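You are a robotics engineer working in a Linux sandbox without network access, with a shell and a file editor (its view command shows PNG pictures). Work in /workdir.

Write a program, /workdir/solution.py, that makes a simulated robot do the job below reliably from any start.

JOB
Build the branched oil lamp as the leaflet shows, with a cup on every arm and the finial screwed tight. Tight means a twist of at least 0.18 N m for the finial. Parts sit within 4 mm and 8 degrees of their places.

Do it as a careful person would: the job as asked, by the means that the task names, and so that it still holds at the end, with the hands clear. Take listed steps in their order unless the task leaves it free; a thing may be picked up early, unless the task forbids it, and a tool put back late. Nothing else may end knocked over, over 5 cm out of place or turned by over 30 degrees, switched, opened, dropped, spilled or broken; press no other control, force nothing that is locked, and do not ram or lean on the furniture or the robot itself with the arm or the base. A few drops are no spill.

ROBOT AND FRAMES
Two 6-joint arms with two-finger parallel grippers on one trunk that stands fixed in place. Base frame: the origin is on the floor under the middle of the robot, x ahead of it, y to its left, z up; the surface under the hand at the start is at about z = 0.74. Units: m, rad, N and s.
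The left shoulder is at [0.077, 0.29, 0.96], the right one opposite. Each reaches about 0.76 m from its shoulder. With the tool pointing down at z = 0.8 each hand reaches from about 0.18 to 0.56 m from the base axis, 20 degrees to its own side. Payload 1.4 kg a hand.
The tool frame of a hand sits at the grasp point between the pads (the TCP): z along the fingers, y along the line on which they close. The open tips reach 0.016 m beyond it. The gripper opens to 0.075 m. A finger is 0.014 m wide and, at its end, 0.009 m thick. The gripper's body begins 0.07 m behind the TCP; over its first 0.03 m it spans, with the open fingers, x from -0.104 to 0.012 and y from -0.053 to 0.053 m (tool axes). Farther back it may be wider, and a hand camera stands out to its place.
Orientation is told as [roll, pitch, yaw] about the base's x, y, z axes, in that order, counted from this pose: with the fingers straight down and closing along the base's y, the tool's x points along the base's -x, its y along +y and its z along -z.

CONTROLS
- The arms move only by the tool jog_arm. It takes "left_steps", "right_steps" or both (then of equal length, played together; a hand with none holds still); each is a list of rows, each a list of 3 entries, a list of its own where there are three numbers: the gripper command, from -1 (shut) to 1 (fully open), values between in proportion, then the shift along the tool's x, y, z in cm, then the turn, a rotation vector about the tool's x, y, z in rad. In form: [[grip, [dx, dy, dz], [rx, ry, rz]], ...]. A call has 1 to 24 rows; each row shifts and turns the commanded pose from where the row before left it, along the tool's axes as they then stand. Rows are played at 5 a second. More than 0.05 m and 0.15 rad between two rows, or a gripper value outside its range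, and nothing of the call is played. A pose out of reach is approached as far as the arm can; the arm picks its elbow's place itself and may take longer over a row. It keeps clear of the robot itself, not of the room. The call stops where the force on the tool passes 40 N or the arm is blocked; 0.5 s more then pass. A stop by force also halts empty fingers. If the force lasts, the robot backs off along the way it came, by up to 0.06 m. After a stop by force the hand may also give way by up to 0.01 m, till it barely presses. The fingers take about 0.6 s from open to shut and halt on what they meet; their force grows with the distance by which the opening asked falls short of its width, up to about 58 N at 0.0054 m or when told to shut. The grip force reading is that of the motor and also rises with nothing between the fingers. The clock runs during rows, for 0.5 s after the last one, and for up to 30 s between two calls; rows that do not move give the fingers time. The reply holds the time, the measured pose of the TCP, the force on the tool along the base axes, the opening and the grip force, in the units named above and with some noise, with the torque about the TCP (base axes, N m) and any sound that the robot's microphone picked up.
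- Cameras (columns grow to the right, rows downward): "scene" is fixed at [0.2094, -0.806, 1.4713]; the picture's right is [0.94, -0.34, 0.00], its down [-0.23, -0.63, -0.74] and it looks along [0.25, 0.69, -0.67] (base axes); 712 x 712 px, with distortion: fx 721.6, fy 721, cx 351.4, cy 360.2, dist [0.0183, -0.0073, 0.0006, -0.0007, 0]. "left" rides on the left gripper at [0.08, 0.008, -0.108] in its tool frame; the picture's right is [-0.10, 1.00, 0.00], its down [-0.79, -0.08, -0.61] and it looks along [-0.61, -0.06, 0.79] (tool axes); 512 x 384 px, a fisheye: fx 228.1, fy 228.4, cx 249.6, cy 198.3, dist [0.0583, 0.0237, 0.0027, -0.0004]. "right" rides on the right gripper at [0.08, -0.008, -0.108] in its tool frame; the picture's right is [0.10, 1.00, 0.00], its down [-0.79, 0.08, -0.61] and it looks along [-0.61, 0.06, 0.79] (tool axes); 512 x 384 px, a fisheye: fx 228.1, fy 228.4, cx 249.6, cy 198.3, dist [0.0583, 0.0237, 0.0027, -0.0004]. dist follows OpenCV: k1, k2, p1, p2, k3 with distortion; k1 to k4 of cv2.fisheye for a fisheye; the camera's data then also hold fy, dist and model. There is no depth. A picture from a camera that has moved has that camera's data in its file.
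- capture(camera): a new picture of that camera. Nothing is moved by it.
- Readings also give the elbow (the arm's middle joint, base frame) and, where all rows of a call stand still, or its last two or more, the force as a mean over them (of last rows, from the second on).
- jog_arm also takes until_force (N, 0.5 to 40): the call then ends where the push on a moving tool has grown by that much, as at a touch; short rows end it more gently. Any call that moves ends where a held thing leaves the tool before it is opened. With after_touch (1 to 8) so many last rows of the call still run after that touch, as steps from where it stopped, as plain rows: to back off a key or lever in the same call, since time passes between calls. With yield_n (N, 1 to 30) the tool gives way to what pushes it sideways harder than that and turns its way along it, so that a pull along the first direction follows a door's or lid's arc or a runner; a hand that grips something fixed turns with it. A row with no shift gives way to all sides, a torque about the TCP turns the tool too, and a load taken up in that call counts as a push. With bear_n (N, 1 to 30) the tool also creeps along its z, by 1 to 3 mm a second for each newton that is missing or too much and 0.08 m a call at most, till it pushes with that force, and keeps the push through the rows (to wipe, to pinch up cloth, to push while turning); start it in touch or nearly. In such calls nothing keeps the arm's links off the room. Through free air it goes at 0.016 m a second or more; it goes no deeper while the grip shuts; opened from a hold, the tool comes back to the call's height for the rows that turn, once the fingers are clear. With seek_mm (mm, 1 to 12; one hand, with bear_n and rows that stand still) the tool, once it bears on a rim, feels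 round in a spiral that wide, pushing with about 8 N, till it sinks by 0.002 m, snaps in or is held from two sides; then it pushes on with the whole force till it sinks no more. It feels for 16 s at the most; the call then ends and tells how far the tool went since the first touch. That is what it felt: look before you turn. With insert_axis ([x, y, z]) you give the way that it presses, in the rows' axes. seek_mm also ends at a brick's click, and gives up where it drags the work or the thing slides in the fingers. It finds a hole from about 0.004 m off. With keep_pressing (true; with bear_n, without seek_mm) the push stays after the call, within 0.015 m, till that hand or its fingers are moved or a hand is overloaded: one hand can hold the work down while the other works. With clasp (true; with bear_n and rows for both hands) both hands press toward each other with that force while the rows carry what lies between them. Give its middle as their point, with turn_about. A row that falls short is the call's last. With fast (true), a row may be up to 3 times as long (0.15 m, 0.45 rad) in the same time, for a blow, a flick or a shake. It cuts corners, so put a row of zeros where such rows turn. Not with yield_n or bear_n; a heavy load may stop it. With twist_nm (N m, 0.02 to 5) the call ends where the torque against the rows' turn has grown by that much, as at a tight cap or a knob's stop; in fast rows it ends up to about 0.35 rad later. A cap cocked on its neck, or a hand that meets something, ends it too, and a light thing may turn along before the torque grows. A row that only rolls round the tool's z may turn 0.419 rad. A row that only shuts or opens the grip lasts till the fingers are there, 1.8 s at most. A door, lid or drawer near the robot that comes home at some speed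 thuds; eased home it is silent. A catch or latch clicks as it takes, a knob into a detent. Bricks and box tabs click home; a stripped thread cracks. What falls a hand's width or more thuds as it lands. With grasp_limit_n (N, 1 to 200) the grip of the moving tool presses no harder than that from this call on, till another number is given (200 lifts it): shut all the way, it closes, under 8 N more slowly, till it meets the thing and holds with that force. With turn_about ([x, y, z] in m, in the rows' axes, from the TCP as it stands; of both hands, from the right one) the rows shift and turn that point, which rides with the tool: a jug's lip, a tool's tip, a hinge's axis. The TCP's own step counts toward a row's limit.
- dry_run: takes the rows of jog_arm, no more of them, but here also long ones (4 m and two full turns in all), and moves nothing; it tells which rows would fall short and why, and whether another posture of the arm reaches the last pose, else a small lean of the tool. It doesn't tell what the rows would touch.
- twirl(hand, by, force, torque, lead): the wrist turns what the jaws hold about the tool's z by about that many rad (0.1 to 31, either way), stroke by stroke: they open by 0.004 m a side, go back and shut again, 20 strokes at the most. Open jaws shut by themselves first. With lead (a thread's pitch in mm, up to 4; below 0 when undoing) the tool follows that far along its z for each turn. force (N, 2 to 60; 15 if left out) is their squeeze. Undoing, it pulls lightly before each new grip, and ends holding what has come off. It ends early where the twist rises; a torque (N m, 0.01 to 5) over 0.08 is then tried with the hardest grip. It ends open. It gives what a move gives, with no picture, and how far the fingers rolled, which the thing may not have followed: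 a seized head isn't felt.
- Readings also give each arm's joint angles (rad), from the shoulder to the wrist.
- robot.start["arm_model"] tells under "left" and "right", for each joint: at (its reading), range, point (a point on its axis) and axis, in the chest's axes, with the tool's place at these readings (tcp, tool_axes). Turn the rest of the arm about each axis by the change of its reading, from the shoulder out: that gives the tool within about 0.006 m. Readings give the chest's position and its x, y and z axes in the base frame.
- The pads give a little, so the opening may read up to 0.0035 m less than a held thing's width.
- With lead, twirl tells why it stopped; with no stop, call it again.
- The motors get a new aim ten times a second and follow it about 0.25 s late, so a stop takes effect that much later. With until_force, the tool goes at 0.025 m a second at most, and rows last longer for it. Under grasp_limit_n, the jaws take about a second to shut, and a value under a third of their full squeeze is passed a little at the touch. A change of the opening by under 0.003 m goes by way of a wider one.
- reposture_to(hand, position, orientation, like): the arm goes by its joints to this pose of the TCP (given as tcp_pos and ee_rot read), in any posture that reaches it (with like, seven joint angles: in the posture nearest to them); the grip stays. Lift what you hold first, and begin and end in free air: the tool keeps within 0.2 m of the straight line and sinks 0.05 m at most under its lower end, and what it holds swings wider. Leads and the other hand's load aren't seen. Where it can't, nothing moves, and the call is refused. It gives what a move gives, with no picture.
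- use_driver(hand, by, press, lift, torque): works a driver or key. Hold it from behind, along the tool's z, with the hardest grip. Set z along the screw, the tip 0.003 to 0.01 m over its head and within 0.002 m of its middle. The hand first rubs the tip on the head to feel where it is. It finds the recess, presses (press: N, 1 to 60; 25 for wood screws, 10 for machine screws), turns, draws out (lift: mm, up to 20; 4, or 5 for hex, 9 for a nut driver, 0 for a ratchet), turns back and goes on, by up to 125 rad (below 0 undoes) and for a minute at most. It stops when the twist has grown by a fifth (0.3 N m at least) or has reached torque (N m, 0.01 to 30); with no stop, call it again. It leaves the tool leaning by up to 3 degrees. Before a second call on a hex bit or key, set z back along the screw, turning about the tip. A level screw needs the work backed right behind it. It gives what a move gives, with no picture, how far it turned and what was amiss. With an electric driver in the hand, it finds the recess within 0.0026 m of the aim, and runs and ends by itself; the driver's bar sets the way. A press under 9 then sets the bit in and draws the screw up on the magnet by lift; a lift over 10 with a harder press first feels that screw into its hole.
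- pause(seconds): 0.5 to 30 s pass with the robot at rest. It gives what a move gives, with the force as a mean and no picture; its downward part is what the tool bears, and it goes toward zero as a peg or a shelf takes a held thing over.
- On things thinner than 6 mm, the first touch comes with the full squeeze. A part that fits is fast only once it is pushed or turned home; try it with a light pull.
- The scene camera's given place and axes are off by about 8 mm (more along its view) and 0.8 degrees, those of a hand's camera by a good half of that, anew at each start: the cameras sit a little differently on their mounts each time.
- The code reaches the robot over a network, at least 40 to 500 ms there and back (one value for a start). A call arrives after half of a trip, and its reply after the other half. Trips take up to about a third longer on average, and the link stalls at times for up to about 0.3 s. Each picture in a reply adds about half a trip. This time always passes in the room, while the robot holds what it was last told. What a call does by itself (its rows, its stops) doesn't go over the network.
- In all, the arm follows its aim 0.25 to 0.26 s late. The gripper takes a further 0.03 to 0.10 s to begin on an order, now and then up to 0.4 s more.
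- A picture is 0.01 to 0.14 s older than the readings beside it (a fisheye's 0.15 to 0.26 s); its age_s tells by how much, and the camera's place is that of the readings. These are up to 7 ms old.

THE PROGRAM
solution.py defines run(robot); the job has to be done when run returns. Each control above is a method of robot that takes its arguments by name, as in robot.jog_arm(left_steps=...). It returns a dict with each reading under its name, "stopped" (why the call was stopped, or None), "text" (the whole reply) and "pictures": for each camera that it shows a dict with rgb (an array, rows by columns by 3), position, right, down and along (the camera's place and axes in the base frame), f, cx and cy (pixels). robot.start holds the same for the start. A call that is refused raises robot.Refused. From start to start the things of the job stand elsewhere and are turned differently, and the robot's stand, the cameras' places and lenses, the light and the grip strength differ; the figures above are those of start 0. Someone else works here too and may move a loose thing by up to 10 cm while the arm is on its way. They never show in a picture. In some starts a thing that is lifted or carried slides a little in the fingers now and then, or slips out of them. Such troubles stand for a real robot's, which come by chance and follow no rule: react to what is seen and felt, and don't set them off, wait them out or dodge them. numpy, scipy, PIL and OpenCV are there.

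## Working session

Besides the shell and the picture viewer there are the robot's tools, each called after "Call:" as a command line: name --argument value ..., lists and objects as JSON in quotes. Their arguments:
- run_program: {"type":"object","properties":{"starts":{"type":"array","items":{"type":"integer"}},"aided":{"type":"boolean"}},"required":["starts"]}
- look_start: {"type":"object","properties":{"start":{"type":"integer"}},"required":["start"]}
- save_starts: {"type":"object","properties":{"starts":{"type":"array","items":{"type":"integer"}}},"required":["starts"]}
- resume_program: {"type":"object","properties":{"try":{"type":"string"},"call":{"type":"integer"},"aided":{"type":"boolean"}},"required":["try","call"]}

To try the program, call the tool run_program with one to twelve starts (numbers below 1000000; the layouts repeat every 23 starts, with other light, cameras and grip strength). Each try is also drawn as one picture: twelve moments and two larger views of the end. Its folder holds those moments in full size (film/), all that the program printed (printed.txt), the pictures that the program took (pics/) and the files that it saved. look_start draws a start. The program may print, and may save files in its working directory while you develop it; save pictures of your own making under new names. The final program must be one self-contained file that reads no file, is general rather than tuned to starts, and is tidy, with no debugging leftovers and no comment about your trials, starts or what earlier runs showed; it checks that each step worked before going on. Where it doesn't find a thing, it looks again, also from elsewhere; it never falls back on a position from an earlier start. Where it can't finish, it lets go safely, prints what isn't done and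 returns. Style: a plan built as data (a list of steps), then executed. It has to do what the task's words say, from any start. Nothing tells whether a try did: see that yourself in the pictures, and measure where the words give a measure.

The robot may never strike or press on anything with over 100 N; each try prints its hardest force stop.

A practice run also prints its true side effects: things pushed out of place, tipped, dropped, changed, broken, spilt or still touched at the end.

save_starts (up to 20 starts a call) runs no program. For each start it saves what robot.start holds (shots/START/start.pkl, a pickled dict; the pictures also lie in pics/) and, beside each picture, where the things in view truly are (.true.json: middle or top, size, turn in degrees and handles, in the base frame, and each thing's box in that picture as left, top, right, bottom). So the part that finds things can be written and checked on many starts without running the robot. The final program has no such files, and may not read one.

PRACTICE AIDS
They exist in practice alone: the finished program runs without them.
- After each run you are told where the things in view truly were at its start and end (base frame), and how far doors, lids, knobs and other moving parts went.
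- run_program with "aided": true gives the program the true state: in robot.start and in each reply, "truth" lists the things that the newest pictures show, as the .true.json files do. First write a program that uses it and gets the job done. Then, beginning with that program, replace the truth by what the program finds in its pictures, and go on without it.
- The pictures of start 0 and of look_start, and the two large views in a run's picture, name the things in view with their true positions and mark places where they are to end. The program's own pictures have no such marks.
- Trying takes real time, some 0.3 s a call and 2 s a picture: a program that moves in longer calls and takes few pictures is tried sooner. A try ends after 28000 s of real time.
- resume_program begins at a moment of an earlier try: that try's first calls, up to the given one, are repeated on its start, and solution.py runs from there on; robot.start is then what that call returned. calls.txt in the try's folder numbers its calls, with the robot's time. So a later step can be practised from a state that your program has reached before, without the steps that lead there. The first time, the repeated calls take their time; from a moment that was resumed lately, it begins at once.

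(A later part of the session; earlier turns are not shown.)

```bash
cd /workdir && cat src/plan.py
```

```text
# ---------------------------------------------------------------- where the parts belong

ROD_TOP = 0.218
HEIGHTS = {'dish': 0.024, 'short baluster': 0.046, 'cross hub': 0.076, 'tall baluster': 0.094,
           'straight hub': 0.154, 'bowl': 0.172, 'finial': 0.2086}
HUBS = {'long arm': ('cross hub', 4), 'short arm': ('straight hub', 2)}
REACH = {'long arm': 0.085, 'short arm': 0.0486}


def turns(n):
    return pose(spin(2, np.arange(n) * 2 * np.pi / n))


def lead(kind):
    """How far above its seat a part first meets its host."""
    return ROD_TOP - HEIGHTS[kind] if kind in HEIGHTS else 0.0157 if kind in HUBS else 0.0075


def hover(kind):
    """How far above its host a part is brought through free air."""
    return 0.009 if kind == 'finial' else 0.025


def free_seats(bench, kind):
    """The hosts that have room for a part, and the poses that it may take on them."""
    lamp = bench.lamp.family
    if kind in HEIGHTS:
        return [(lamp[1], shift(z=HEIGHTS[kind]) @ turn) for turn in turns(4 if 'hub' in kind else 72)]
    if kind in HUBS:
        hub = next(thing for thing in lamp if thing.kind == HUBS[kind][0])
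        seats = turns(HUBS[kind][1]) @ shift(x=SOCKET / 1000, z=0.018)
        return [(hub, seat) for seat in seats if all(gap(seat, arm.at)[0] > 0.012 for arm in hub.guests)]
    return [(arm, shift(x=REACH[arm.kind], z=0.0245) @ turn) for arm in lamp if arm.kind in HUBS and not arm.guests
            for turn in turns(72)]


# ---------------------------------------------------------------- choosing grasps

SLACK = 0.007                       # how much wider than a part the fingers open to let it go
STANDOFF = 0.06                     # how far before a grasp the careful moves begin


class Stop:
    """Tool poses, one for each candidate of a plan, where a hand has to stand clear of obstacles.

    Obstacles without a table are given in a part's axes, and only the gripper counts against them."""
    LEAST, ENOUGH = 0.002, 0.008

    def __init__(self, hand, tools, width, obstacles):
        self.hand, self.tools, self.width, self.obstacles = hand, tools, np.minimum(width, Hand.OPEN), obstacles

    def strain(self, index):
        """How awkward the poses are for the arm; infinite where it can't stand."""
        if not self.obstacles.table:
            return 0.0
        tools = self.tools[index]
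        q, room = self.hand.rough_joints(tools)
        lowest = (tools[:, 2, :3] @ CORNERS.T).min(1) + tools[:, 2, 3] - np.abs(tools[:, 2, 1]) * self.width[index] / 2
        return np.where((room > 0.08) & (lowest > TABLE), 0.03 / np.maximum(room - 0.04, 0.04)
                        + 0.1 * np.abs(q[:, 4] - np.pi / 2), np.inf)

    def room(self, index):
        hand, tools, width = self.hand, self.tools[index], self.width[index]
        solids = hand.solids(hand.joints(tools)[0], width) if self.obstacles.table else gripper(hand.side, tools, width)
        return self.obstacles.room(solids, self.ENOUGH, self.LEAST)


def sift(cost, stops, wanted=10, patience=4000):
    """The candidates that pass all stops, the best first, and their costs."""
    index = np.nonzero(np.isfinite(cost))[0]
    cost = cost[index]
    for stop in stops:
        cost = cost + stop.strain(index) / np.sqrt(len(stops))
        index, cost = index[np.isfinite(cost)], cost[np.isfinite(cost)]
    room, tried = np.zeros(len(index)), np.arange(min(patience, len(index)))
    ranks = np.argsort(cost)[tried + ((tried / patience) ** 2 * (len(index) - len(tried))).astype(int)]
    for batch in np.split(ranks, [50, 150, 300, 600, 1000, 1500, 2200, 3000]):
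        room[batch] = Stop.ENOUGH
        for stop in stops:
            batch = batch[room[batch] > Stop.LEAST]
            if len(batch):
                room[batch] = np.minimum(room[batch], stop.room(index[batch]))
        if (room > Stop.LEAST).sum() >= 3 * wanted or (room > 0.005).sum() >= wanted:
            break
    cost = cost + 0.0025 / np.maximum(room, 1e-6)
    passed = np.nonzero(room > Stop.LEAST)[0]
    passed = passed[np.argsort(cost[passed])]
    return index[passed], cost[passed]


class Snug(Stop):
    """The fingers on a part, or drawn back from it: they may come as close as they like, but must not touch."""

    def __init__(self, hand, thing, grasps, back=0.0):
        skin = apply(inv(thing.place), skin_of([member.solid for member in thing.family]))
        super().__init__(hand, drawn_back(grasps.tools, back), grasps.width + (SLACK - 0.002 if back else 0.002),
                         Obstacles((skin, 0), table=False))

    def room(self, index):
        solids = gripper(self.hand.side, self.tools[index], self.width[index])
        return np.where(self.obstacles.room(solids, 0.001, -0.0005) > -0.0005, self.ENOUGH, 0.0)


def taking(bench, hand, thing, grasps, grace=0.0):
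    """The stops of a hand that takes a part from where it is; with grace, it may come that much closer to things."""
    tools, obstacles = thing.place @ grasps.start, bench.obstacles().wider(-grace)
    return [Stop(hand, drawn_back(tools, back), grasps.opening, obstacles) for back in (0, STANDOFF, 0.025)] + [
        Snug(hand, thing, grasps), Stop(hand, moved(tools, 0.04 * EZ), grasps.width, bench.obstacles(thing.family))]


class Mount:
    """How parts get mounted: with which grasps, on which seats, and let go how far above them.

    Once a part is on the rod, the hand may pivot about its pads, so that the rod passes the gripper's body."""
    PIVOT_HEIGHT = 0.16

    def __init__(self, hand, kind, grasps, hosts, seats, drop, pivot):
        self.hand, self.kind, self.grasps, self.hosts, self.seats = hand, kind, grasps, hosts, seats
        self.drop, self.pivot, self.cost = drop, pivot, grasps.cost + 25 * drop + 0.4 * (pivot != 0) + 0.3 * np.abs(pivot)

    def __getitem__(self, k):
        return Mount(self.hand, self.kind, self.grasps[k], self.hosts[k], self.seats[k], self.drop[k], self.pivot[k])

    @classmethod
    def drawn(cls, bench, hand, kind, grasps):
        hosts, seats = map(np.array, zip(*free_seats(bench, kind)))
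        rng, n, low = bench.rng, len(grasps), HEIGHTS.get(kind, 1) < 0.1
        which = rng.integers(0, len(seats), n)
        drop = low * np.maximum(rng.uniform(-0.03, 0.04, n), 0)
        lean = np.arctan2(-grasps.tools[:, 2, 0], -grasps.tools[:, 2, 2])
        pivot = low * (rng.random(n) < 0.7) * (lean - rng.uniform(0.98, 1.25, n))
        return cls(hand, kind, grasps, hosts[which], seats[which], drop, pivot)

    @property
    def turning(self):
        """The height over its seat at which the hand pivots about the part."""
        return np.maximum(self.PIVOT_HEIGHT - HEIGHTS.get(self.kind, 1) - self.grasps.pinch[..., 2], self.drop)

    def aim(self, height):
        """The tool's pose with the held part at a height over its seat."""
        return moved(self.hosts.place @ self.seats, height * EZ) @ self.hand.grasp

    def stops(self, thing, obstacles):
        places = {host: host.place for host in set(self.hosts)}
        seats, hand, grasps = np.reshape([places[host] for host in self.hosts], (-1, 4, 4)) @ self.seats, self.hand, self.grasps
        after, turning = grasps.pivoted(self.pivot), self.turning

        def stop(grasps, height, back=0.0, slack=0.0):
            tools = drawn_back(moved(seats, np.multiply.outer(height, EZ)) @ grasps.tools, back)
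            return Stop(hand, tools, grasps.width + slack, obstacles)

        stops = [stop(after, self.drop, slack=SLACK), stop(grasps, lead(self.kind) + hover(self.kind))]
        if self.kind != 'finial':
            stops += [stop(grasps, turning), stop(after, turning), stop(after, (turning + self.drop) / 2),
                      stop(after, self.drop, 0.02, SLACK), stop(after, self.drop, 0.045, SLACK)]
        return stops + [Snug(hand, thing, after, back) for back in (0, 0.012, 0.024)]


def plan_mounts(bench, hand, thing, grasps, stops=(), wanted=10):
    """Ways to mount a part with some of these grasps, which also pass some more stops; the best first."""
    mounts = Mount.drawn(bench, hand, thing.kind, grasps)
    index, mounts.cost = sift(mounts.cost, mounts.stops(thing, bench.obstacles([thing])) + list(stops), wanted)
    return [(cost, mounts[k]) for k, cost in zip(index, mounts.cost)]


def plan_direct(bench, hand, thing):
    """Ways for one hand to mount a part, after picking it up if it has not yet."""
    if thing.host is hand:
        return plan_mounts(bench, hand, thing, hand.hold.as_held(hand).repeated(4000)) if hand.hold.firm else []
    grasps = Grasps.drawn(thing.kind, bench.rng, True, thing.place)
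    return plan_mounts(bench, hand, thing, grasps, taking(bench, hand, thing, grasps))


class Laden(Stop):
    """A stop at which the part in the hand has to be clear of the obstacles too."""

    def __init__(self, hand, thing, places, grasps, obstacles):
        super().__init__(hand, places @ grasps.tools, grasps.width, obstacles)
        self.places, self.shape = places, thing.shape

    def room(self, index):
        cargo = self.obstacles.room([(self.shape, self.places[index])], self.ENOUGH + 0.004, self.LEAST)
        return np.minimum(super().room(index), cargo - 0.004)


def any_grasps(bench, hand, thing, grace=0.0):
    """Grasps by which a part can be lifted, or the one by which it is held; and the stops on the way to them."""
    if thing.host is hand:
        return hand.hold.as_held(hand).repeated(1), []
    grasps = Grasps.drawn(thing.kind, bench.rng, False, thing.place, 80000)
    return grasps, taking(bench, hand, thing, grasps, grace)


def plan_pass(bench, giver, thing):
    """A way to pass a part to the other hand, which can then mount it: the two grasps and the part's place in the air."""
    gives, stops = any_grasps(bench, giver, thing)
    if stops and not len(sift(gives.cost, stops, 1, 1500)[0]):
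        return None
    mounts = plan_mounts(bench, giver.other, thing, Grasps.drawn(thing.kind, bench.rng, True), wanted=5)
    for take in [way.grasps for _, way in mounts[:1] + mounts[1::4][:2 if stops else 8]]:
        bulk = [solid for back in (0, 0.015, 0.03, STANDOFF) for width in (take.width, take.opening)
                for solid in gripper(giver.other.side, drawn_back(take.tools, back), width)]
        near = Obstacles((skin_of(bulk), 0.002 if stops else 0.0), table=False)
        apart = [Stop(giver, drawn_back(gives.tools, back), gives.width + SLACK, near) for back in (0, 0.015, 0.04)]
        for k in sift(gives.cost, apart[:1] + stops + apart[1:], 4, 1500)[0][:9:3]:
            place = meeting(bench, giver, thing, gives[k], take)
            if place is not None:
                return gives[k], take, place
    return None


def meeting(bench, giver, thing, give, take, n=100000):
    """The best place at which both hands can hold a part at once, if there is one."""
    rng, taker, obstacles = bench.rng, giver.other, bench.obstacles([thing]).wider(0.012)
    R, middles = Rotation.random(n, rng).as_matrix(), rng.uniform((0.26, -0.12, 0.07), (0.54, 0.3, 0.3), (n, 3))
    places = pose(R, middles + TABLE * EZ - R @ thing.shape.middle)
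    places = places[taker.rough_joints(places @ take.tools)[1] > 0.12]
    places = places[giver.rough_joints(places @ give.tools)[1] > 0.12]
    stops = [Stop(hand, drawn_back(places @ grasp.tools, back), np.full(len(places), grasp.opening), obstacles)
             for hand, grasp, back in ((taker, take, 0), (giver, give, 0.05), (taker, take, STANDOFF))]
    stops.append(Laden(giver, thing, places, give.repeated(len(places)), obstacles))
    for place in places[sift(3 * places[:, 2, 3], stops, 8, 600)[0]]:
        q = {hand: hand.joints(place @ grasp.tools)[0] for hand, grasp in ((giver, give), (taker, take))}
        limbs = {hand: Obstacles((skin_of(hand.solids(q[hand])), 0), table=False) for hand in q}
        if all(limbs[hand.other].room(hand.solids(q[hand][None])[8:])[0] > 0.02 for hand in q):
            return place
    return None


# ---------------------------------------------------------------- making room

def workplace(bench):
    """Where the lamp is best built: the right hand reaches all its seats there, and the left hand the cups'."""
    shape, at = bench.clutter.top
    spots = np.c_[np.arange(0.36, 0.5, 0.002), np.full(70, -0.11), np.full(70, TABLE)]
    rims = spots[:, None] + 0.074 * spin(2, np.arange(12) * np.pi / 6)[:, :, 0] - 0.02 * EZ
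    return spots[(shape.depth(apply(inv(at), rims)) < 0).all(1).argmax()]


def lamp_zones(bench):
    """The room that the lamp needs, round the workplace and on its way there: lines on the table, and their radii."""
    return [(workplace(bench), workplace(bench), 0.115), (bench.lamp.at[:3, 3], workplace(bench), 0.088)]


def approach_zone(thing):
    """The room that the nearer hand needs to get at a part."""
    toward = min((shoulder(side) - thing.middle for side in SIDES), key=np.linalg.norm)
    return thing.middle, thing.middle + 0.3 * toward, 0.075


def leeway(zones, points):
    """How far the points lie outside these zones."""
    distances = []
    for start, end, radius in zones:
        way, offsets = (end - start)[:2], (points - start)[..., :2]
        along = np.clip(offsets @ way / (way @ way + 1e-9), 0, 1)
        distances.append(np.linalg.norm(offsets - along[..., None] * way, axis=-1) - radius)
    return np.min(distances, 0)


def free_spots(bench, thing, zones, sides, count):
    """Spots on the table, outside the zones, that have room for a part and are handy for its hand; and their costs.

    Arms reach the right hand by way of the left one; cups are for either hand."""
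    rng, (top, at), radius = bench.rng, bench.clutter.top, thing.shape.radius
    sides = SIDES[:1] if thing.kind in HUBS else sides
    spots = rng.uniform((0.2, -0.62, TABLE), (0.62, 0.62, TABLE), (20000, 3))
    others = np.vstack([skin_of(bench.solids([thing])), bench.clutter.points])
    free = cKDTree(others[:, :2]).query(spots[:, :2])[0] - radius
    edge = (top.skin[:, :2].max(0) - np.abs(apply(inv(at), spots)[:, :2])).min(1) - radius
    aside = leeway(zones, spots) - radius
    far = np.min([np.abs(np.linalg.norm((spots - shoulder(side))[:, :2], axis=1) - 0.34) for side in sides], 0)
    cost = 12 * np.maximum(far - 0.06, 0) + 25 * np.maximum(0.05 - free, 0) + 15 * np.maximum(0.06 - aside, 0)
    cost += np.linalg.norm(spots - thing.middle, axis=1) + 20 * np.maximum(0.04 - edge, 0)
    cost += 100 * ((free < 0.008) | (edge < 0.005) | (aside < 0.01))
    chosen = np.argsort(cost)[(max((cost < 100).sum(), 50) * rng.random(count) ** 3).astype(int)]
    return spots[chosen], cost[chosen]


def resting_places(bench, thing, zones, grasps):
    """Free places on the table for a part in these grasps: their poses, leans and costs.

    An arm is laid on its side, or leant over so far that it lies down by itself; the other parts stand.
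    At need, a part that is in hand is set down just as it hangs in the fingers."""
    rng, shape, count = bench.rng, thing.shape, len(grasps)
    (spots, cost), yaws = free_spots(bench, thing, zones, count), spin(2, rng.uniform(-np.pi, np.pi, count))
    R, leans = yaws.copy(), np.zeros(count)
    if thing.kind in HUBS:
        side, leans = rng.integers(0, 2, count), np.maximum(rng.uniform(-0.8, 0.9, count), 0)
        R = R @ np.array([swing(down, -EZ) for down in shape.rests[:2]])[side]
        R = R @ spin(0, np.sign(shape.rests[side, 1]) * leans)
    anyhow = (rng.random(count) < 0.1) & bool(thing.host)
    R[anyhow] = (yaws @ DOWN @ inv(grasps.tools)[:, :3, :3])[anyhow]
    p, lift = spots - R @ shape.middle, anyhow * rng.uniform(0, 0.02, count)
    p[:, 2] = TABLE + lift - (R[:, 2] @ shape.skin[ConvexHull(shape.skin).vertices].T).min(1)
    return pose(R, p), leans * ~anyhow, cost + np.where(anyhow, 5 + 100 * lift, leans)


def plan_stagings(bench, hand, thing, zones, grace=0.0):
    """Ways for a hand to put a part somewhere handier: cost, grasp, place, and how far it leans there."""
    (grasps, stops), obstacles = any_grasps(bench, hand, thing, grace), bench.obstacles([thing])
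    index, cost = sift(grasps.cost, stops, 30) if stops else ([0], np.zeros(1))
    if not len(index):
        return []
    which = bench.rng.integers(0, len(index), 30000)
    grasps = grasps[index][which]
    places, leans, extra = resting_places(bench, thing, zones, grasps)
    stops = [Stop(hand, drawn_back(moved(places, 0.002 * EZ) @ grasps.tools, back), grasps.width + SLACK, obstacles)
             for back in (0, 0.045)] + [Laden(hand, thing, moved(places, 0.03 * EZ), grasps, obstacles)]
    return [(c, grasps[k], places[k], leans[k]) for k, c in zip(*sift(cost[which] + extra, stops, 5))]


def plan_slides(bench, hand):
    """Ways for a hand to slide the lamp to the workplace by its rod: cost, grasp and the place where it ends."""
    foot, obstacles = bench.lamp, bench.obstacles(bench.lamp.family)
    grasps = Grasps.drawn('foot', bench.rng, True, foot.at)
    turn = bench.rng.uniform(-0.7, 0.7, len(grasps))
    ends = pose(spin(2, turn) @ foot.at[:3, :3], workplace(bench))
    askew = wrap(4 * (np.arctan2(ends[:, 1, 0], ends[:, 0, 0]) - 0.45)) / 4
    halfway = pose(spin(2, turn / 2) @ foot.at[:3, :3], (foot.at[:3, 3] + workplace(bench)) / 2)
    stops = taking(bench, hand, foot, grasps) + [
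        Stop(hand, drawn_back(places @ grasps.tools, back), grasps.width + SLACK, obstacles.wider(0.006))
        for places, back in ((ends, 0), (ends, 0.045), (halfway, 0))]
    cost = grasps.cost + 12 * grasps.pinch[:, 2] + 0.5 * np.abs(turn) + 3 * askew ** 2
    return [(c, grasps[k], ends[k]) for k, c in zip(*sift(cost, stops, 5))]
```

```bash
cd /workdir && cat src/hand.py src/grasp.py
```

```text
# ---------------------------------------------------------------- moving a hand

class Trouble(Exception):
    """A step did not work out."""


class Hand:
    """One arm with its gripper and camera: its readings, its command, and its ways of moving."""
    OPEN = 0.075
    LEVER = np.array([0.4, 0.45, 0.35, 0.28, 0.2, 0.12])      # how far the hand moves for a turn of each joint
    FRICTION = np.radians([0.14, 0.45, -0.35, 0.32, 0.14, -0.17])     # how far each joint may stick off its aim
    SHAKE = np.r_[np.linspace(2, 0.4, 14) * (-1) ** np.arange(14), 0]     # a dying shake brings the joints to their aims

    def __init__(self, robot, side):
        self.robot, self.side, self.linkage = robot, side, Linkage(side)
        self.offset, self.opening, self.guests, self.hold, self.other = np.eye(4), self.OPEN, [], None, None
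        self.lens, self.view, self.rng = Lens(robot.start['pictures'][side]), None, np.random.default_rng(0)
        self.note(robot.start)
        self.command = self.reading

    def note(self, reply):
        turn = Rotation.from_euler('xyz', reply[self.side + '_ee_rot']).as_matrix()
        self.reading = pose(turn @ DOWN, reply[self.side + '_tcp_pos'])
        self.q, self.width = inverse(self.side, self.reading)[0], reply[self.side + '_width']
        self.force = np.array(reply.get(self.side + '_mean force', reply[self.side + '_contact_force']), float)

    def call(self, control, **arguments):
        reply = getattr(self.robot, control)(**arguments)
        self.note(reply)
        self.other.note(reply)
        return reply

    @property
    def tool(self):
        """Where the tool truly is."""
        return self.offset @ self.linkage.tool(self.q)

    def joints(self, tool):
        return self.linkage.joints(inv(self.offset) @ tool)

    def rough_joints(self, tool):
        """Joint angles without the small bends, and their room: quick for many poses."""
        q, room = inverse(self.side, inv(self.offset @ self.linkage.base(self.linkage.numbers)) @ tool)
        q = q - self.linkage.numbers[:6]
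        return q, np.minimum(room + 0.03, np.minimum(q - Q_LOW, Q_HIGH - q).min(-1))

    def solids(self, q=None, width=None):
        frames = [self.offset @ f for f in self.linkage.frames(self.q if q is None else q)]
        return whole_arm(self.side, frames, self.width if width is None else width)

    @property
    def place(self):
        """Where the camera truly is."""
        return self.tool @ self.linkage.mount

    @property
    def chain(self):
        return [(self.view, False)]

    def trust(self, view):
        """Corrects the hand's place by that of its newest picture."""
        self.offset = view.at @ inv(self.linkage.tool(view.q) @ self.linkage.mount)

    @property
    def load(self):
        return self.guests[0] if self.guests else None

    @property
    def grasp(self):
        """The tool's pose on what it holds."""
        return inv(self.linkage.mount @ self.load.at)

    def bulk(self, q=None, width=None):
        """The solids of the arm and of what it holds."""
        solids, back = self.solids(q, width), inv(self.tool)
        return solids + [(thing.shape, solids[4][1] @ back @ thing.place) for load in self.guests for thing in load.family]

    def room(self, obstacles, q, enough=Obstacles.AMPLE):
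        return obstacles.room(self.bulk(q), enough)

    def play(self, aims, rest=0, **options):
        """Plays commanded poses as rows; tells why they were cut short, if they were."""
        aims = list(aims) + [aims[-1] if len(aims) else self.command] * rest
        grip = float(np.clip(2 * self.opening / self.OPEN - 1, -1, 1))
        for first in range(0, len(aims), 24):
            batch = [self.command] + aims[first:first + 24]
            moves = [untwist(inv(a) @ b) for a, b in zip(batch, batch[1:])]
            rows = [[grip, (100 * m[:3]).tolist(), m[3:].tolist()] for m in moves]
            self.reply = self.call('jog_arm', **{self.side + '_steps': rows}, **options)
            stop = self.reply['stopped'] or ('out of reach' in self.reply['text'] and 'out of reach')
            self.command = self.reading if stop or 'bear_n' in options else batch[-1]
            if stop:
                return stop
        return None

    def aims(self, corners):
        """Commanded poses along straight lines between joint angles, in steps that a row allows."""
        aims, last = [], self.command
        for a, b in zip([inverse(self.side, self.command)[0]] + list(corners), corners):
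            n = 1
            while True:
                leg = forward(self.side, a + np.linspace(0, 1, n + 1)[1:, None] * (b - a))
                worst = max(max(d / 0.04, t / 0.14) for d, t in map(gap, [last] + list(leg), leg))
                if worst <= 1:
                    break
                n = max(n + 1, int(n * worst))
            aims, last = aims + list(leg), leg[-1]
        return aims

    def route(self, goal, obstacles, margin=0.012):
        """Joint angles, one after the other, that lead freely to the goal; None if there are none."""
        rng, ends = self.rng, np.array([self.q, goal])
        tools, slack = forward(self.side, ends), np.minimum(self.room(obstacles, ends) - 0.002, margin)
        away = [moved(T, d) for T in tools for d in (0.05 * EZ, 0.12 * EZ, 0.2 * EZ, -0.07 * T[:3, 2])]
        lifted, reach = inverse(self.side, np.array(away))
        drawn = ends[rng.integers(0, 2, 90)] + rng.normal(0, 0.3, (90, 6)) * (1, 0.6, 0.6, 1, 1, 1) - (0, 0.2, 0.2, 0, 0, 0)
        nodes = np.clip(np.vstack([lifted[reach > -0.4], drawn]), Q_LOW + 0.15, Q_HIGH - 0.15)
        nodes[:, 2] = np.maximum(nodes[:, 2], 0.6)
        nodes = np.vstack([ends, nodes])
        cost = np.linalg.norm((nodes[:, None] - nodes) * self.LEVER, axis=-1) + 0.03
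        checked = set()
        for attempt in range(150):
            if attempt == 1:
                cramped = 2 + np.nonzero(self.room(obstacles, nodes[2:], margin) < margin)[0]
                cost[cramped], cost[:, cramped] = 0, 0
            before, path = dijkstra(cost, indices=0, return_predecessors=True)[1], [1]
            while path[0] > 0:
                path.insert(0, before[path[0]])
            if path[0] < 0:
                return None
            for a, b in zip(path, path[1:]):
                if (a, b) not in checked:
                    s = steps(cost[a, b], 0.012)
                    q = nodes[a] + s[:, None] * (nodes[b] - nodes[a])
                    need = (slack + 0.2 * np.linalg.norm((q[:, None] - ends) * self.LEVER, axis=-1) - 0.003).min(1)
                    if (self.room(obstacles, q, margin) < np.minimum(need, margin)).any():
                        cost[a, b] = cost[b, a] = 0
                        break
                    checked.add((a, b))
            else:
                return nodes[path[1:]]
        return None

    def follow(self, tools, shake=False, **options):
        """Leads the tool along true poses, making up for the joints' friction."""
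        path, room = self.joints(np.array(tools))
        if room.min() < -0.25:
            return 'out of reach'
        corners, way = [], np.zeros(6)
        for last, q in zip([self.q] + list(path), path):
            way = np.clip(way + (q - last) / 0.002, -1, 1)
            corners.append(q + np.abs(self.FRICTION) * way)
        if shake:
            corners[-1:] = path[-1] + np.outer(self.SHAKE, self.FRICTION)
        return self.play(self.aims(corners), 1, **options)

    def glide(self, tool, pace=0.015, **options):
        """Moves the tool straight to a true pose."""
        start = self.tool
        distance, angle = gap(start, tool)
        n = max(pieces(distance, pace), pieces(angle, 0.1))
        return self.follow([between(start, tool, s) for s in np.arange(1, n + 1) / n], **options)

    def settle(self, tool, within=0.0012, tries=3):
        """Glides through free air to a pose, and corrects till the readings agree."""
        for _ in range(tries):
            if self.glide(tool, shake=True):
                raise Trouble(f'the {self.side} hand was held up')
            distance, angle = gap(self.tool, tool)
            self.command = between(self.command, self.reading, 0.6 if distance < 0.002 else 1)
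            if distance < within and angle < 10 * within:
                break

    def travel(self, goal, obstacles):
        """Goes through free air to these joint angles; tells whether it got there."""
        for _ in range(3):
            route = self.route(goal, obstacles)
            if route is None:
                return False
            corners = [q for q in route for _ in range(2)] + list(goal + np.outer(self.SHAKE, self.FRICTION))
            stop = self.play(self.aims(corners), 1)
            self.offset, self.command = np.eye(4), self.reading
            if not stop:
                return True
        return False

    def grip(self, opening, **options):
        self.opening = min(opening, self.OPEN)
        return self.play([], 2, **options)


# ---------------------------------------------------------------- ways to hold the parts

def pinch(centre, axis, width, about=None, firm=True):
    """A line (mm) along which the fingers can close on a part, and an axis about which that line may be turned.

    A firm pinch holds the part well enough to mount it."""
    return np.array(centre) / 1000, unit(axis), width / 1000, about, firm


def arm_pinches(reach):
    pinches, bends = [pinch((0, 0, z), EY, 11.2) for z in (9, 10, 11, 12)], np.insert(arm_bends(reach), 1, 0, 1)
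    for a, b in zip(bends[:3], bends[1:]):
        for s in (0.35, 0.5, 0.65):
            pinches.append(pinch(a + s * (b - a), EY, 6.9, unit(b - a), False))
    ends = [((reach - 2, 0, 17.8), EZ, 28.3), ((0, 0, -0.3), EZ, 30.8), ((0, 0, -11), EX, 7), ((reach, 0, 25), EX, 18.8),
            ((reach / 2 - 1, 0, 12), EX, reach + 9)]
    return pinches + [pinch(*end, firm=False) for end in ends if end[2] < 65] * 2


PINCHES = {
    'foot': [pinch((0, 0, z), axis, 8) for z in (50, 65, 80, 110, 165, 185) for axis in (EX, EY)],
    'dish': [pinch((0, 0, 16), EY, 24, EZ)],
    'short baluster': [pinch((0, 0, 15), EY, 35.8, EZ), pinch((0, 0, 15), EZ, 30, firm=False)],
    'tall baluster': [pinch((0, 0, 30), EY, 26.8, EZ), pinch((0, 0, 58), EY, 24.8, EZ), pinch((0, 0, 30), EZ, 60, firm=False)],
    'cross hub': [pinch((0, 0, 10), axis, 58.2) for axis in (EX, EY)] * 2
    + [pinch(21 * side, EZ, 18, firm=False) for side in (EX, EY, -EX, -EY)],
    'straight hub': [pinch((0, 0, 10), EY, 22.2), pinch((0, 0, 10), EX, 58.2)] * 2
    + [pinch((x, 0, 9), EY, 22.2, firm=False) for x in (-19, 19)],
    'long arm': arm_pinches(85),
    'short arm': arm_pinches(48.6),
    'cup': [pinch((0, 0, 24), EY, 40.6, EZ)] * 3 + [pinch((0, 0, 1), EY, 19, EZ, False)],
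    'bowl': [pinch((0, 0, 33), EY, 53, EZ)] * 3 + [pinch((0, 0, 2), EY, 24.6, EZ, False)],
    'finial': [pinch((0, 0, 7), EY, 27.4, EZ)] * 3 + [pinch((0, 0, 24.2), EY, 22.2, EZ, False)],
}


class Grasps:
    """A stack of tool poses on a part, in the part's axes.

    Each has the part's width there, how wide the fingers come, how far beyond the TCP they pinch, a cost, whether it is
    firm, and the pose in which the fingers come: a lying arm may be met askew, for they turn it as they close."""

    def __init__(self, tools, width, opening, depth, cost, firm, start=None):
        self.tools, self.width, self.opening, self.depth, self.cost, self.firm = tools, width, opening, depth, cost, firm
        self.start = tools if start is None else start

    def __len__(self):
        return len(self.width)

    def __getitem__(self, index):
        return Grasps(*(np.asarray(column)[index] for column in vars(self).values()))

    def repeated(self, count):
        return self[None][np.zeros(count, int)]

    @property
    def pinch(self):
        """The point of the part between the pads."""
        return self.tools[..., :3, 3] + self.tools[..., :3, 2] * np.asarray(self.depth)[..., None]

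    def pivoted(self, angle):
        """The grasps after the tool has turned about the line along which the fingers close."""
        R = self.tools[..., :3, :3] @ spin(1, angle)
        tools = pose(R, self.pinch - R[..., 2] * np.asarray(self.depth)[..., None])
        return Grasps(tools, self.width, self.opening, self.depth, self.cost, self.firm)

    @classmethod
    def drawn(cls, kind, rng, firm, place=None, count=40000):
        """Grasps at random on the firm pinches of a part, or on all; given its place, such as clear the table."""
        pinches, columns = [p for p in PINCHES[kind] if p[4] or not firm], []
        n, up = count // len(pinches), EZ if place is None else place[2, :3]
        for centre, axis, width, about, _ in pinches:
            y = np.outer(rng.choice((-1, 1), 5 * n), axis)
            if about is not None:
                y = Rotation.from_rotvec(np.outer(rng.uniform(0, 2 * np.pi, 5 * n), about)).apply(y)
            y = y[np.argsort(np.abs(y @ up) + 0.05 * rng.random(5 * n))[:n]]
            z = unit(np.cross(y, rng.normal(size=(n, 3)) + 1.2 * np.cross(y, up)))
            if kind == 'finial' and firm:
                z = np.tile(-EZ, (n, 1))
            x, depth, spare = np.cross(y, z), rng.uniform(-0.004, 0.012, n), rng.choice((0.006, 0.01, 0.016), n)
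            aside = np.clip(rng.normal(0.003 * (x @ up), 0.002), -0.004, 0.004) * (not firm)
            skew = rng.uniform(-0.75, 0.75, n) * rng.integers(0, 2, n) * ('arm' in kind and about is not None)
            opening = np.minimum(width + spare + 0.025 * np.abs(skew), Hand.OPEN)
            if place is not None:
                above = apply(place, centre)[2] - TABLE + aside * (x @ up) - 0.007 * np.abs(x @ up)
                above -= (opening / 2 + 0.009) * np.abs(y @ up) + rng.uniform(0.0007, 0.003, n)
                depth = np.maximum(depth, 0.016 - above / np.maximum(-z @ up, 1e-3))
            cost = 5000 * (depth - 0.002) ** 2 + 20000 * aside ** 2 + 0.003 / spare + 2 * np.abs(skew)
            cost += 0.6 * firm * np.arccos(np.clip(-z[:, 2], -1, 1)) ** 2
            tools = pose(np.stack([x, y, z], -1), aside[:, None] * x - depth[:, None] * z)
            start = pose(Rotation.from_rotvec(np.outer(skew, up)).as_matrix(), centre) @ tools
            columns.append((moved(tools, centre), np.full(n, width), opening, depth, cost, np.full(n, firm), start))
        grasps = cls(*map(np.concatenate, zip(*columns)))
        return grasps[grasps.depth < 0.0135]

    def as_held(self, hand):
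        """This grasp, as it has turned out in the hand."""
        return Grasps(hand.grasp, self.width, self.opening, apply(inv(hand.grasp), self.pinch)[2], 0.0, self.firm)


def drawn_back(tool, distance):
    return tool @ shift(z=-distance)
```

```bash
cd /workdir && cat src/bench.py src/eyes.py src/body.py
```

```text
# ---------------------------------------------------------------- what is known of the table

UNSEEN = np.vstack([box((250, 650), (-300, 200), (950, 958), 0.02).skin, box((200, 700), 1600, (810, 815), 0.03).skin,
                    box((0, 400), 1600, (0, 5), 0.03).placed(pose(spin(1, -1.08), (0.64, 0, 0.76))).skin])
SPOTS = np.array([(x, y, TABLE) for x in (0.36, 0.6) for y in (-0.45, -0.15, 0.15, 0.45)])


class Bench:
    """The hands, the things on the table, and what stands in the way."""
    LOW, HIGH = np.array([0.12, -0.8, TABLE - 0.0325]), np.array([0.8, 0.8, TABLE + 0.07])

    def __init__(self, robot):
        self.hands = [Hand(robot, side) for side in SIDES]
        self.hands[0].other, self.hands[1].other = self.hands[::-1]
        self.eyes, self.things, self.rng = Eyes(robot, self.hands), [], np.random.default_rng(0)
        self.fixed, self.lamp, self.last_seen = Obstacles((UNSEEN, 0)), None, []

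    def loose(self, kind=None):
        """The parts that are not on the lamp."""
        return [thing for thing in self.things if thing not in self.lamp.family and kind in (None, thing.kind)]

    def missing(self):
        return {kind: count - sum(thing.kind == kind for thing in self.things) for kind, count in COUNTS.items()}

    def solids(self, without=()):
        return [thing.solid for thing in self.things if thing not in without]

    def obstacles(self, without=()):
        return self.fixed + Obstacles((skin_of(self.solids(without)), 0), (TRUNK, 0.015))

    def around(self, hand):
        """All that a hand has to keep clear of."""
        return self.obstacles(hand.guests) + Obstacles((skin_of(hand.other.solids()), 0.015))

    def go(self, hand, tool):
        """Brings a hand to a pose through free air; the other hand makes way if it has to."""
        q = hand.joints(tool)[0]
        crowded = Obstacles((skin_of(hand.other.solids()), 0), table=False).room(hand.solids(q[None]))[0] < 0.025
        if crowded and not hand.other.load or not hand.travel(q, self.around(hand)):
            self.park(hand.other)
            if not hand.travel(q, self.around(hand)):
                raise Trouble(f'the {hand.side} hand finds no way')

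    def park(self, hand):
        if np.abs(hand.q - PARKED).max() > 0.1:
            hand.travel(PARKED, self.around(hand))

    def watch(self, hand, target, liking, distance=0.13, radius=0.03, avoid=Obstacles()):
        """A picture of a point from a direction that is liked; none if the hand finds no place for it."""
        obstacles = self.around(hand) + avoid
        blockers = [(shape, at) for shape, at in self.solids() + hand.other.solids() + self.clutter.rack
                    if shape.depth(apply(inv(at), target)) > 0.012]
        for q, _ in zip(self.eyes.viewpoint(hand, target, obstacles, blockers, distance, liking, radius), range(3)):
            if hand.travel(q, obstacles):
                return [self.eyes.look(hand)]
        return []

    def look_round(self, target, bearings, rise, distance, radius):
        """Pictures of a point by the nearer hand, from several bearings about its own."""
        hand = min(self.hands, key=lambda hand: np.linalg.norm(shoulder(hand.side) - target))
        toward, views = unit((shoulder(hand.side) - target) * (1, 1, 0)), []
        self.park(hand.other)
        for bearing in bearings:
            liked = unit(spin(2, bearing) @ toward + rise * EZ)
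            views += self.watch(hand, target, lambda directions: 6 * directions @ liked, distance, radius)
        return views

    def survey(self):
        """Looks all over the table, and finds the parts."""
        views = []
        for hand in self.hands:
            self.park(hand.other)
            views += [self.eyes.capture(hand) for q in SURVEY if hand.travel(q, self.around(hand))]
        self.park(self.hands[-1])
        views = self.eyes.chart(views)
        self.clutter = Clutter(views)
        self.search(views, self.LOW, self.HIGH)

    def search(self, views, low, high):
        """Finds missing parts in a box of space."""
        for thing in Search(views, self.solids(), self.clutter).run(low, high, self.missing()):
            self.clutter.erase(*thing.solid)
            if thing.kind == 'foot':
                if self.lamp is None:
                    self.lamp = thing
                    Thing('rod', thing.at).put(thing, thing.at, spread(0.2, 0.1))
                self.lamp.at = pose(self.lamp.at[:3, :3], np.r_[thing.at[:2, 3], TABLE])
                self.things += self.lamp.family
                self.align_lamp()
            else:
                self.things.append(thing)
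        self.clutter.update()
        self.fixed = Obstacles((self.clutter.points, 0.001))

    def find_missing(self):
        """Looks for missing parts where they were last seen, and then all over the table."""
        near = self.last_seen or [SPOTS.mean(0)]
        for spot in self.last_seen + sorted(SPOTS, key=lambda spot: np.linalg.norm(spot - near, axis=1).min()):
            if any(self.missing().values()):
                views = self.look_round(spot, (-1.3, -0.5, 0.0, 0.5, 1.3), 1.2, 0.22, 0.1)
                reach = np.array([0.19, 0.19, 1.0])
                self.search(views, np.maximum(spot - reach, self.LOW), np.minimum(spot + reach, self.HIGH))
        self.last_seen = []

    def lose(self, thing):
        """Gives up the belief of where a thing is. The lamp keeps its parts, to be found again as a whole."""
        self.last_seen.append(np.r_[thing.middle[:2], TABLE])
        self.things = [other for other in self.things if other not in thing.family]
        thing.put(None, thing.place, thing.doubt)

    def align_lamp(self):
        """Looks at the lamp from three sides to learn which way the faces of its rod stand."""
        foot, family, tries = self.lamp, self.lamp.family, []
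        views = self.look_round(apply(foot.at, 0.16 * EZ), (-0.6, 0.0, 0.6), 0.4, 0.11, 0.03)
        start = [thing.at for thing in family]
        for yaw in np.radians(np.arange(0, 90 if len(family) < 6 else 360, 15)):
            for thing, at in zip(family, start):
                thing.at, thing.information = at, thing.doubt
            foot.at, foot.information = start[0] @ pose(spin(2, yaw)), spread((3, 3, 0.2), (0.1, 0.1, 10))
            sightings = [s for thing in family if thing.kind == 'rod' or thing.kind in HUBS
                         for s in sightings_of(thing, views, self.solids([thing]))]
            fit(sightings, WIDE)
            tries.append((sum(s.support for s in sightings), foot.at))
        for thing, at in zip(family, start):
            thing.at = at
        foot.at = max(tries, key=lambda entry: entry[0])[1]

    def refit(self, things, views, reaches=(5, 3, 2)):
        """Fits things to new pictures; gives each thing's sightings."""
        seen = {}
        for thing in things:
            for link, _ in thing.chain:
                link.information = getattr(link, 'doubt', link.information)
            others = self.solids([thing])
            seen[thing] = [Sighting(view, thing.shape, [(view, True)] + thing.chain,
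                                    in_the_way(others, view, thing.middle, thing.shape.radius), thing.kind != 'rod')
                           for view in views]
        fit([s for sightings in seen.values() for s in sightings], reaches)
        for hand in self.hands:
            if hand.view in views and (hand.view.q == hand.q).all():
                hand.trust(hand.view)
        return seen

    def confirm(self, thing, views):
        """Fits a thing to new pictures, from more first guesses if it seems to have shifted; tells whether it is there."""
        start, tries = thing.at, []
        doubt = np.linalg.cholesky(np.linalg.inv(thing.doubt))
        for attempt in range(16):
            thing.at = start @ twist(doubt @ self.rng.normal(0, 2.0 if attempt else 0, 6))
            sightings = sightings_of(thing, views, self.solids([thing]), fixed=True)
            thing.information = thing.doubt
            fit(sightings, WIDE)
            tries.append((borne_out(sightings) + 0.1 * (attempt == 0), thing.at))
            if tries[0][0] > 0.7:
                break
        thing.at = max(tries, key=lambda entry: entry[0])[1]
        return borne_out(self.refit([thing], views, (3, 2))[thing]) > 0.4

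    def gone(self, view):
        """The things on the table that a picture should show, and does not."""
        brass, eye = widened(view.evidence, 2), view.at[:3, 3]
        screens = self.clutter.rack + [self.clutter.top] + [thing.solid for thing in self.things if thing.kind == 'rod']
        for thing in self.things:
            if thing.host is None and np.linalg.norm(thing.middle - eye) < 0.35:
                points = apply(thing.place, thing.shape.probes[0])
                shown = view.sample(view.clear, points) > 0.9
                for shape, at in screens:
                    shown &= ~shape.hides(apply(inv(at), points), apply(inv(at), eye))
                if shown.sum() > 40 and view.sample(brass, points[shown]).mean() < -0.3:
                    yield thing


# ---------------------------------------------------------------- looking

SURVEY = np.radians([[52, -3, 99, 60, 109, 72], [-3, 8, 101, 50, 109, 82], [-20, 10, 95, 56, 103, 105],
                     [28, 9, 88, 57, 85, -11], [24, 7, 92, 51, 69, -79], [10, -9, 112, 37, 60, -103],
                     [-18, 1, 110, 47, 61, -103], [-26, 10, 115, 36, 101, -106], [-53, -3, 116, 64, 73, -59],
                     [-46, 7, 112, 37, 67, -87], [-28, -5, 112, 53, 59, -44], [-36, 8, 119, 29, 71, -28]])
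PARKED = np.radians([-50, -10, 100, 65, 90, 0])


class Eyes:
    """Takes pictures with the hands' cameras and tells where they were taken from."""

    def __init__(self, robot, hands):
        self.robot, self.hands, self.map = robot, hands, None

    def capture(self, hand):
        picture = self.robot.capture(camera=hand.side)['pictures'][hand.side]
        view = View(picture, hand.lens, hand.place, hand.side)
        view.q, hand.view = hand.q, view
        own = hand.solids()
        covered = np.zeros(view.hidden.shape, np.uint8)
        for shape, at in own[:6] + own[8:] + hand.other.solids():
            X = apply(inv(view.at) @ at, shape.skin)
            X = X[X[:, 2] > 0.15 * np.linalg.norm(X, axis=1)]
            if len(X) > 2:
                cv2.fillConvexPoly(covered, cv2.convexHull(view.lens.project(X).round().astype(np.int32)), 1)
        view.hidden = cv2.dilate(covered, np.ones((7, 7), np.uint8)) > 0
        return view

    def chart(self, views):
        """Makes the table's map from first pictures, and learns from them how the arms truly stand."""
        placed = [max(views[:4], key=lambda v: v.table().sum())]
        self.map = TableMap(placed)
        for lap in range(4):
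            before = len(placed)
            for view in views + views:
                if view not in placed and self.map.locate(view, wide=True):
                    self.map.add(view)
                    placed.append(view)
            if len(placed) < 4 or (lap > 1 and len(placed) == before):
                break
            self.map.adjust(placed)
            for hand in self.hands:
                hand.linkage.sightings = [v for v in placed if v.side == hand.side]
            calibrate([hand.linkage for hand in self.hands if hand.linkage.sightings])
            placed = [v for hand in self.hands for v in hand.linkage.believable()]
            self.map = TableMap(placed)
            for hand in self.hands:
                for view in views:
                    if view.side == hand.side and view not in placed:
                        view.at = hand.linkage.tool(view.q) @ hand.linkage.mount
        if any(len(hand.linkage.sightings) < 5 for hand in self.hands):
            raise Trouble('the pictures of the table do not fit together')
        for view in placed:
            view.information = spread(0.4, 0.08)
        for hand in self.hands:
            hand.linkage.sightings = []
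        return placed

    def look(self, hand):
        """A new picture; where the table tells its place, the hand's place is corrected too."""
        view = self.capture(hand)
        view.information = spread(1.5, 0.3)
        if self.map.locate(view):
            hand.trust(view)
        return view

    def viewpoint(self, hand, target, obstacles, blockers, distance, liking, radius=0.03):
        """Joint angles from which the hand's camera sees the target freely, from a direction that is liked."""
        rng, n = hand.rng, 6000
        q = rng.uniform(Q_LOW + 0.15, Q_HIGH - 0.15, (n, 6))
        q[:, :3], q[:, 3] = (0, 0, 1.5), rng.uniform(-1.0, 2.1, n)
        heading = np.arctan2(*(target - shoulder(hand.side))[1::-1])
        q[:, 0] = -SIGN[hand.side] * heading + rng.uniform(-0.6, 0.6, n)
        cameras = forward(hand.side, q) @ hand.linkage.mount
        span = distance * (1 + 0.9 * rng.random(n) ** 2)
        rim = np.minimum(radius / span * 228, 70)
        pixels = np.c_[rng.uniform(150, 350, n), rng.uniform(12 + rim, 160 - rim)]
        toward = -np.einsum('nij,nj->ni', cameras[:, :3, :3], hand.lens.rays(pixels))
        cameras[:, :3, 3] = target + span[:, None] * toward
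        q, reach = hand.linkage.joints(cameras @ inv(hand.linkage.mount))
        cost = np.log(span / distance) - liking(toward) + 0.5 * np.linalg.norm((q - hand.q) * hand.LEVER, axis=1)
        order = np.nonzero((reach > 0.12) & (cameras[:, 2, 3] > TABLE + 0.035))[0]
        probes = target + np.vstack([np.zeros(3), 0.3 * radius * np.eye(3), -0.3 * radius * np.eye(3)[:2]])
        for k in order[np.argsort(cost[order])][:250]:
            if any(shape.hides(apply(inv(at), probes), apply(inv(at), cameras[k, :3, 3])).any() for shape, at in blockers):
                continue
            if hand.room(obstacles, q[k:k + 1], enough=0.016)[0] >= 0.016:
                yield q[k]


# ---------------------------------------------------------------- the robot's own bulk

def finger(sign):
    """One finger, from the pad's plane outward: its slim end and its broad root."""
    levels = ((16, -7, 7, 9), (0, -10, 8, 9), (-24, -32, 9, 15), (-52, -92, 10, 23), (-70, -92, 10, 24))
    rings = np.array([[(x, sign * y, z) for x in (back, front) for y in (0, thick)] for z, back, front, thick in levels])
    return [convex(rings[span].reshape(-1, 3) / 1000, 0.008) for span in (np.s_[:3], np.s_[2:])]


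def bulky(shape, berth):
    """The shape, marked as one that should keep further from things than a fingertip."""
    shape.berth = berth
    return shape


FINGERS = {sign: finger(sign) for sign in (-1, 1)}
PALM = [bulky(box(*spans, 0.012), 0.002) for spans in (((-104, 12), 106, (-100, -70)), ((-78, -10), 68, (-200, -100)))]
CAMERA = [bulky(box(*spans, 0.012), 0.002) for spans in (((-10, 88), 8, (-122, -114)), ((62, 98), 28, (-127, -92)))]
LIMBS = [(link, bulky(box(*spans, 0.02), 0.008)) for link, spans in (
    (1, (76, 76, (60, 264))), (2, ((-45, 90), 90, (-45, 90))), (2, ((90, 245), 60, (30, 90))), (3, ((-35, 95), 76, (-110, 35))))]
CORNERS = np.array([(7, 0, 16), (-7, 0, 16), (-92, 0, -52), (-104, 0, -70), (98, 0, -92)]) / 1000
TRUNK = np.vstack([box((60, 130), 860, (760, 880), 0.02).skin, box((-20, 60), 140, (900, 1400), 0.02).skin])


def gripper(side, tool, width):
    """The solids of a gripper and their poses; tool may be a stack of poses."""
    camera = tool @ shift(y=0.008 * SIGN[side])
    return ([(shape, tool @ pose(p=np.multiply.outer(sign * width / 2, EY))) for sign in (-1, 1) for shape in FINGERS[sign]]
            + [(shape, tool) for shape in PALM] + [(shape, camera) for shape in CAMERA])


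def whole_arm(side, frames, width):
    return gripper(side, frames[5], width) + [(shape, frames[k]) for k, shape in LIMBS]


def skin_of(solids):
    return np.vstack([apply(at, shape.skin) for shape, at in solids] + [np.zeros((0, 3))])


class Obstacles:
    """What an arm has to keep clear of: the table, and clouds of points that each ask for an extra margin."""
    AMPLE = 0.03

    def __init__(self, *clouds, table=True):
        self.clouds = [(cKDTree(points), extra) for points, extra in clouds if len(points)]
        self.table = table

    def __add__(self, other):
        both = Obstacles(table=self.table or other.table)
        both.clouds = self.clouds + other.clouds
        return both

    def wider(self, margin):
        wider = Obstacles(table=self.table)
        wider.clouds = [(tree, extra + margin) for tree, extra in self.clouds]
        return wider

    def room(self, solids, enough=AMPLE, least=-0.004):
        """The clearance, from the least that matters up to what is enough, for each of a stack of poses of solids."""
        room = np.full(len(solids[0][1]), enough)
        for shape, poses in sorted(solids, key=lambda solid: -solid[0].berth):
            middles = poses[:, :3, :3] @ shape.middle + poses[:, :3, 3]
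            if self.table and middles[:, 2].min() - shape.radius < TABLE + enough + 2 * shape.berth:
                room = np.minimum(room, (poses[:, 2, :3] @ shape.skin.T).min(1) + poses[:, 2, 3] - TABLE
                                  + 0.0015 - 2 * shape.berth)
            for tree, extra in self.clouds:
                extra += shape.berth
                reach = shape.radius + enough + extra
                for k in np.nonzero((tree.query(middles, distance_upper_bound=reach)[0] < reach) & (room > least))[0]:
                    if len(shape.solids) == 1:
                        near = tree.data[tree.query_ball_point(middles[k], reach)]
                        free = shape.depth((near - poses[k, :3, 3]) @ poses[k, :3, :3]).min()
                    else:
                        skin = apply(poses[k], shape.skin[::2])
                        free = tree.query(skin, distance_upper_bound=enough + extra + 0.002)[0].min() - 0.002
                    room[k] = min(room[k], free - extra)
        return room
```

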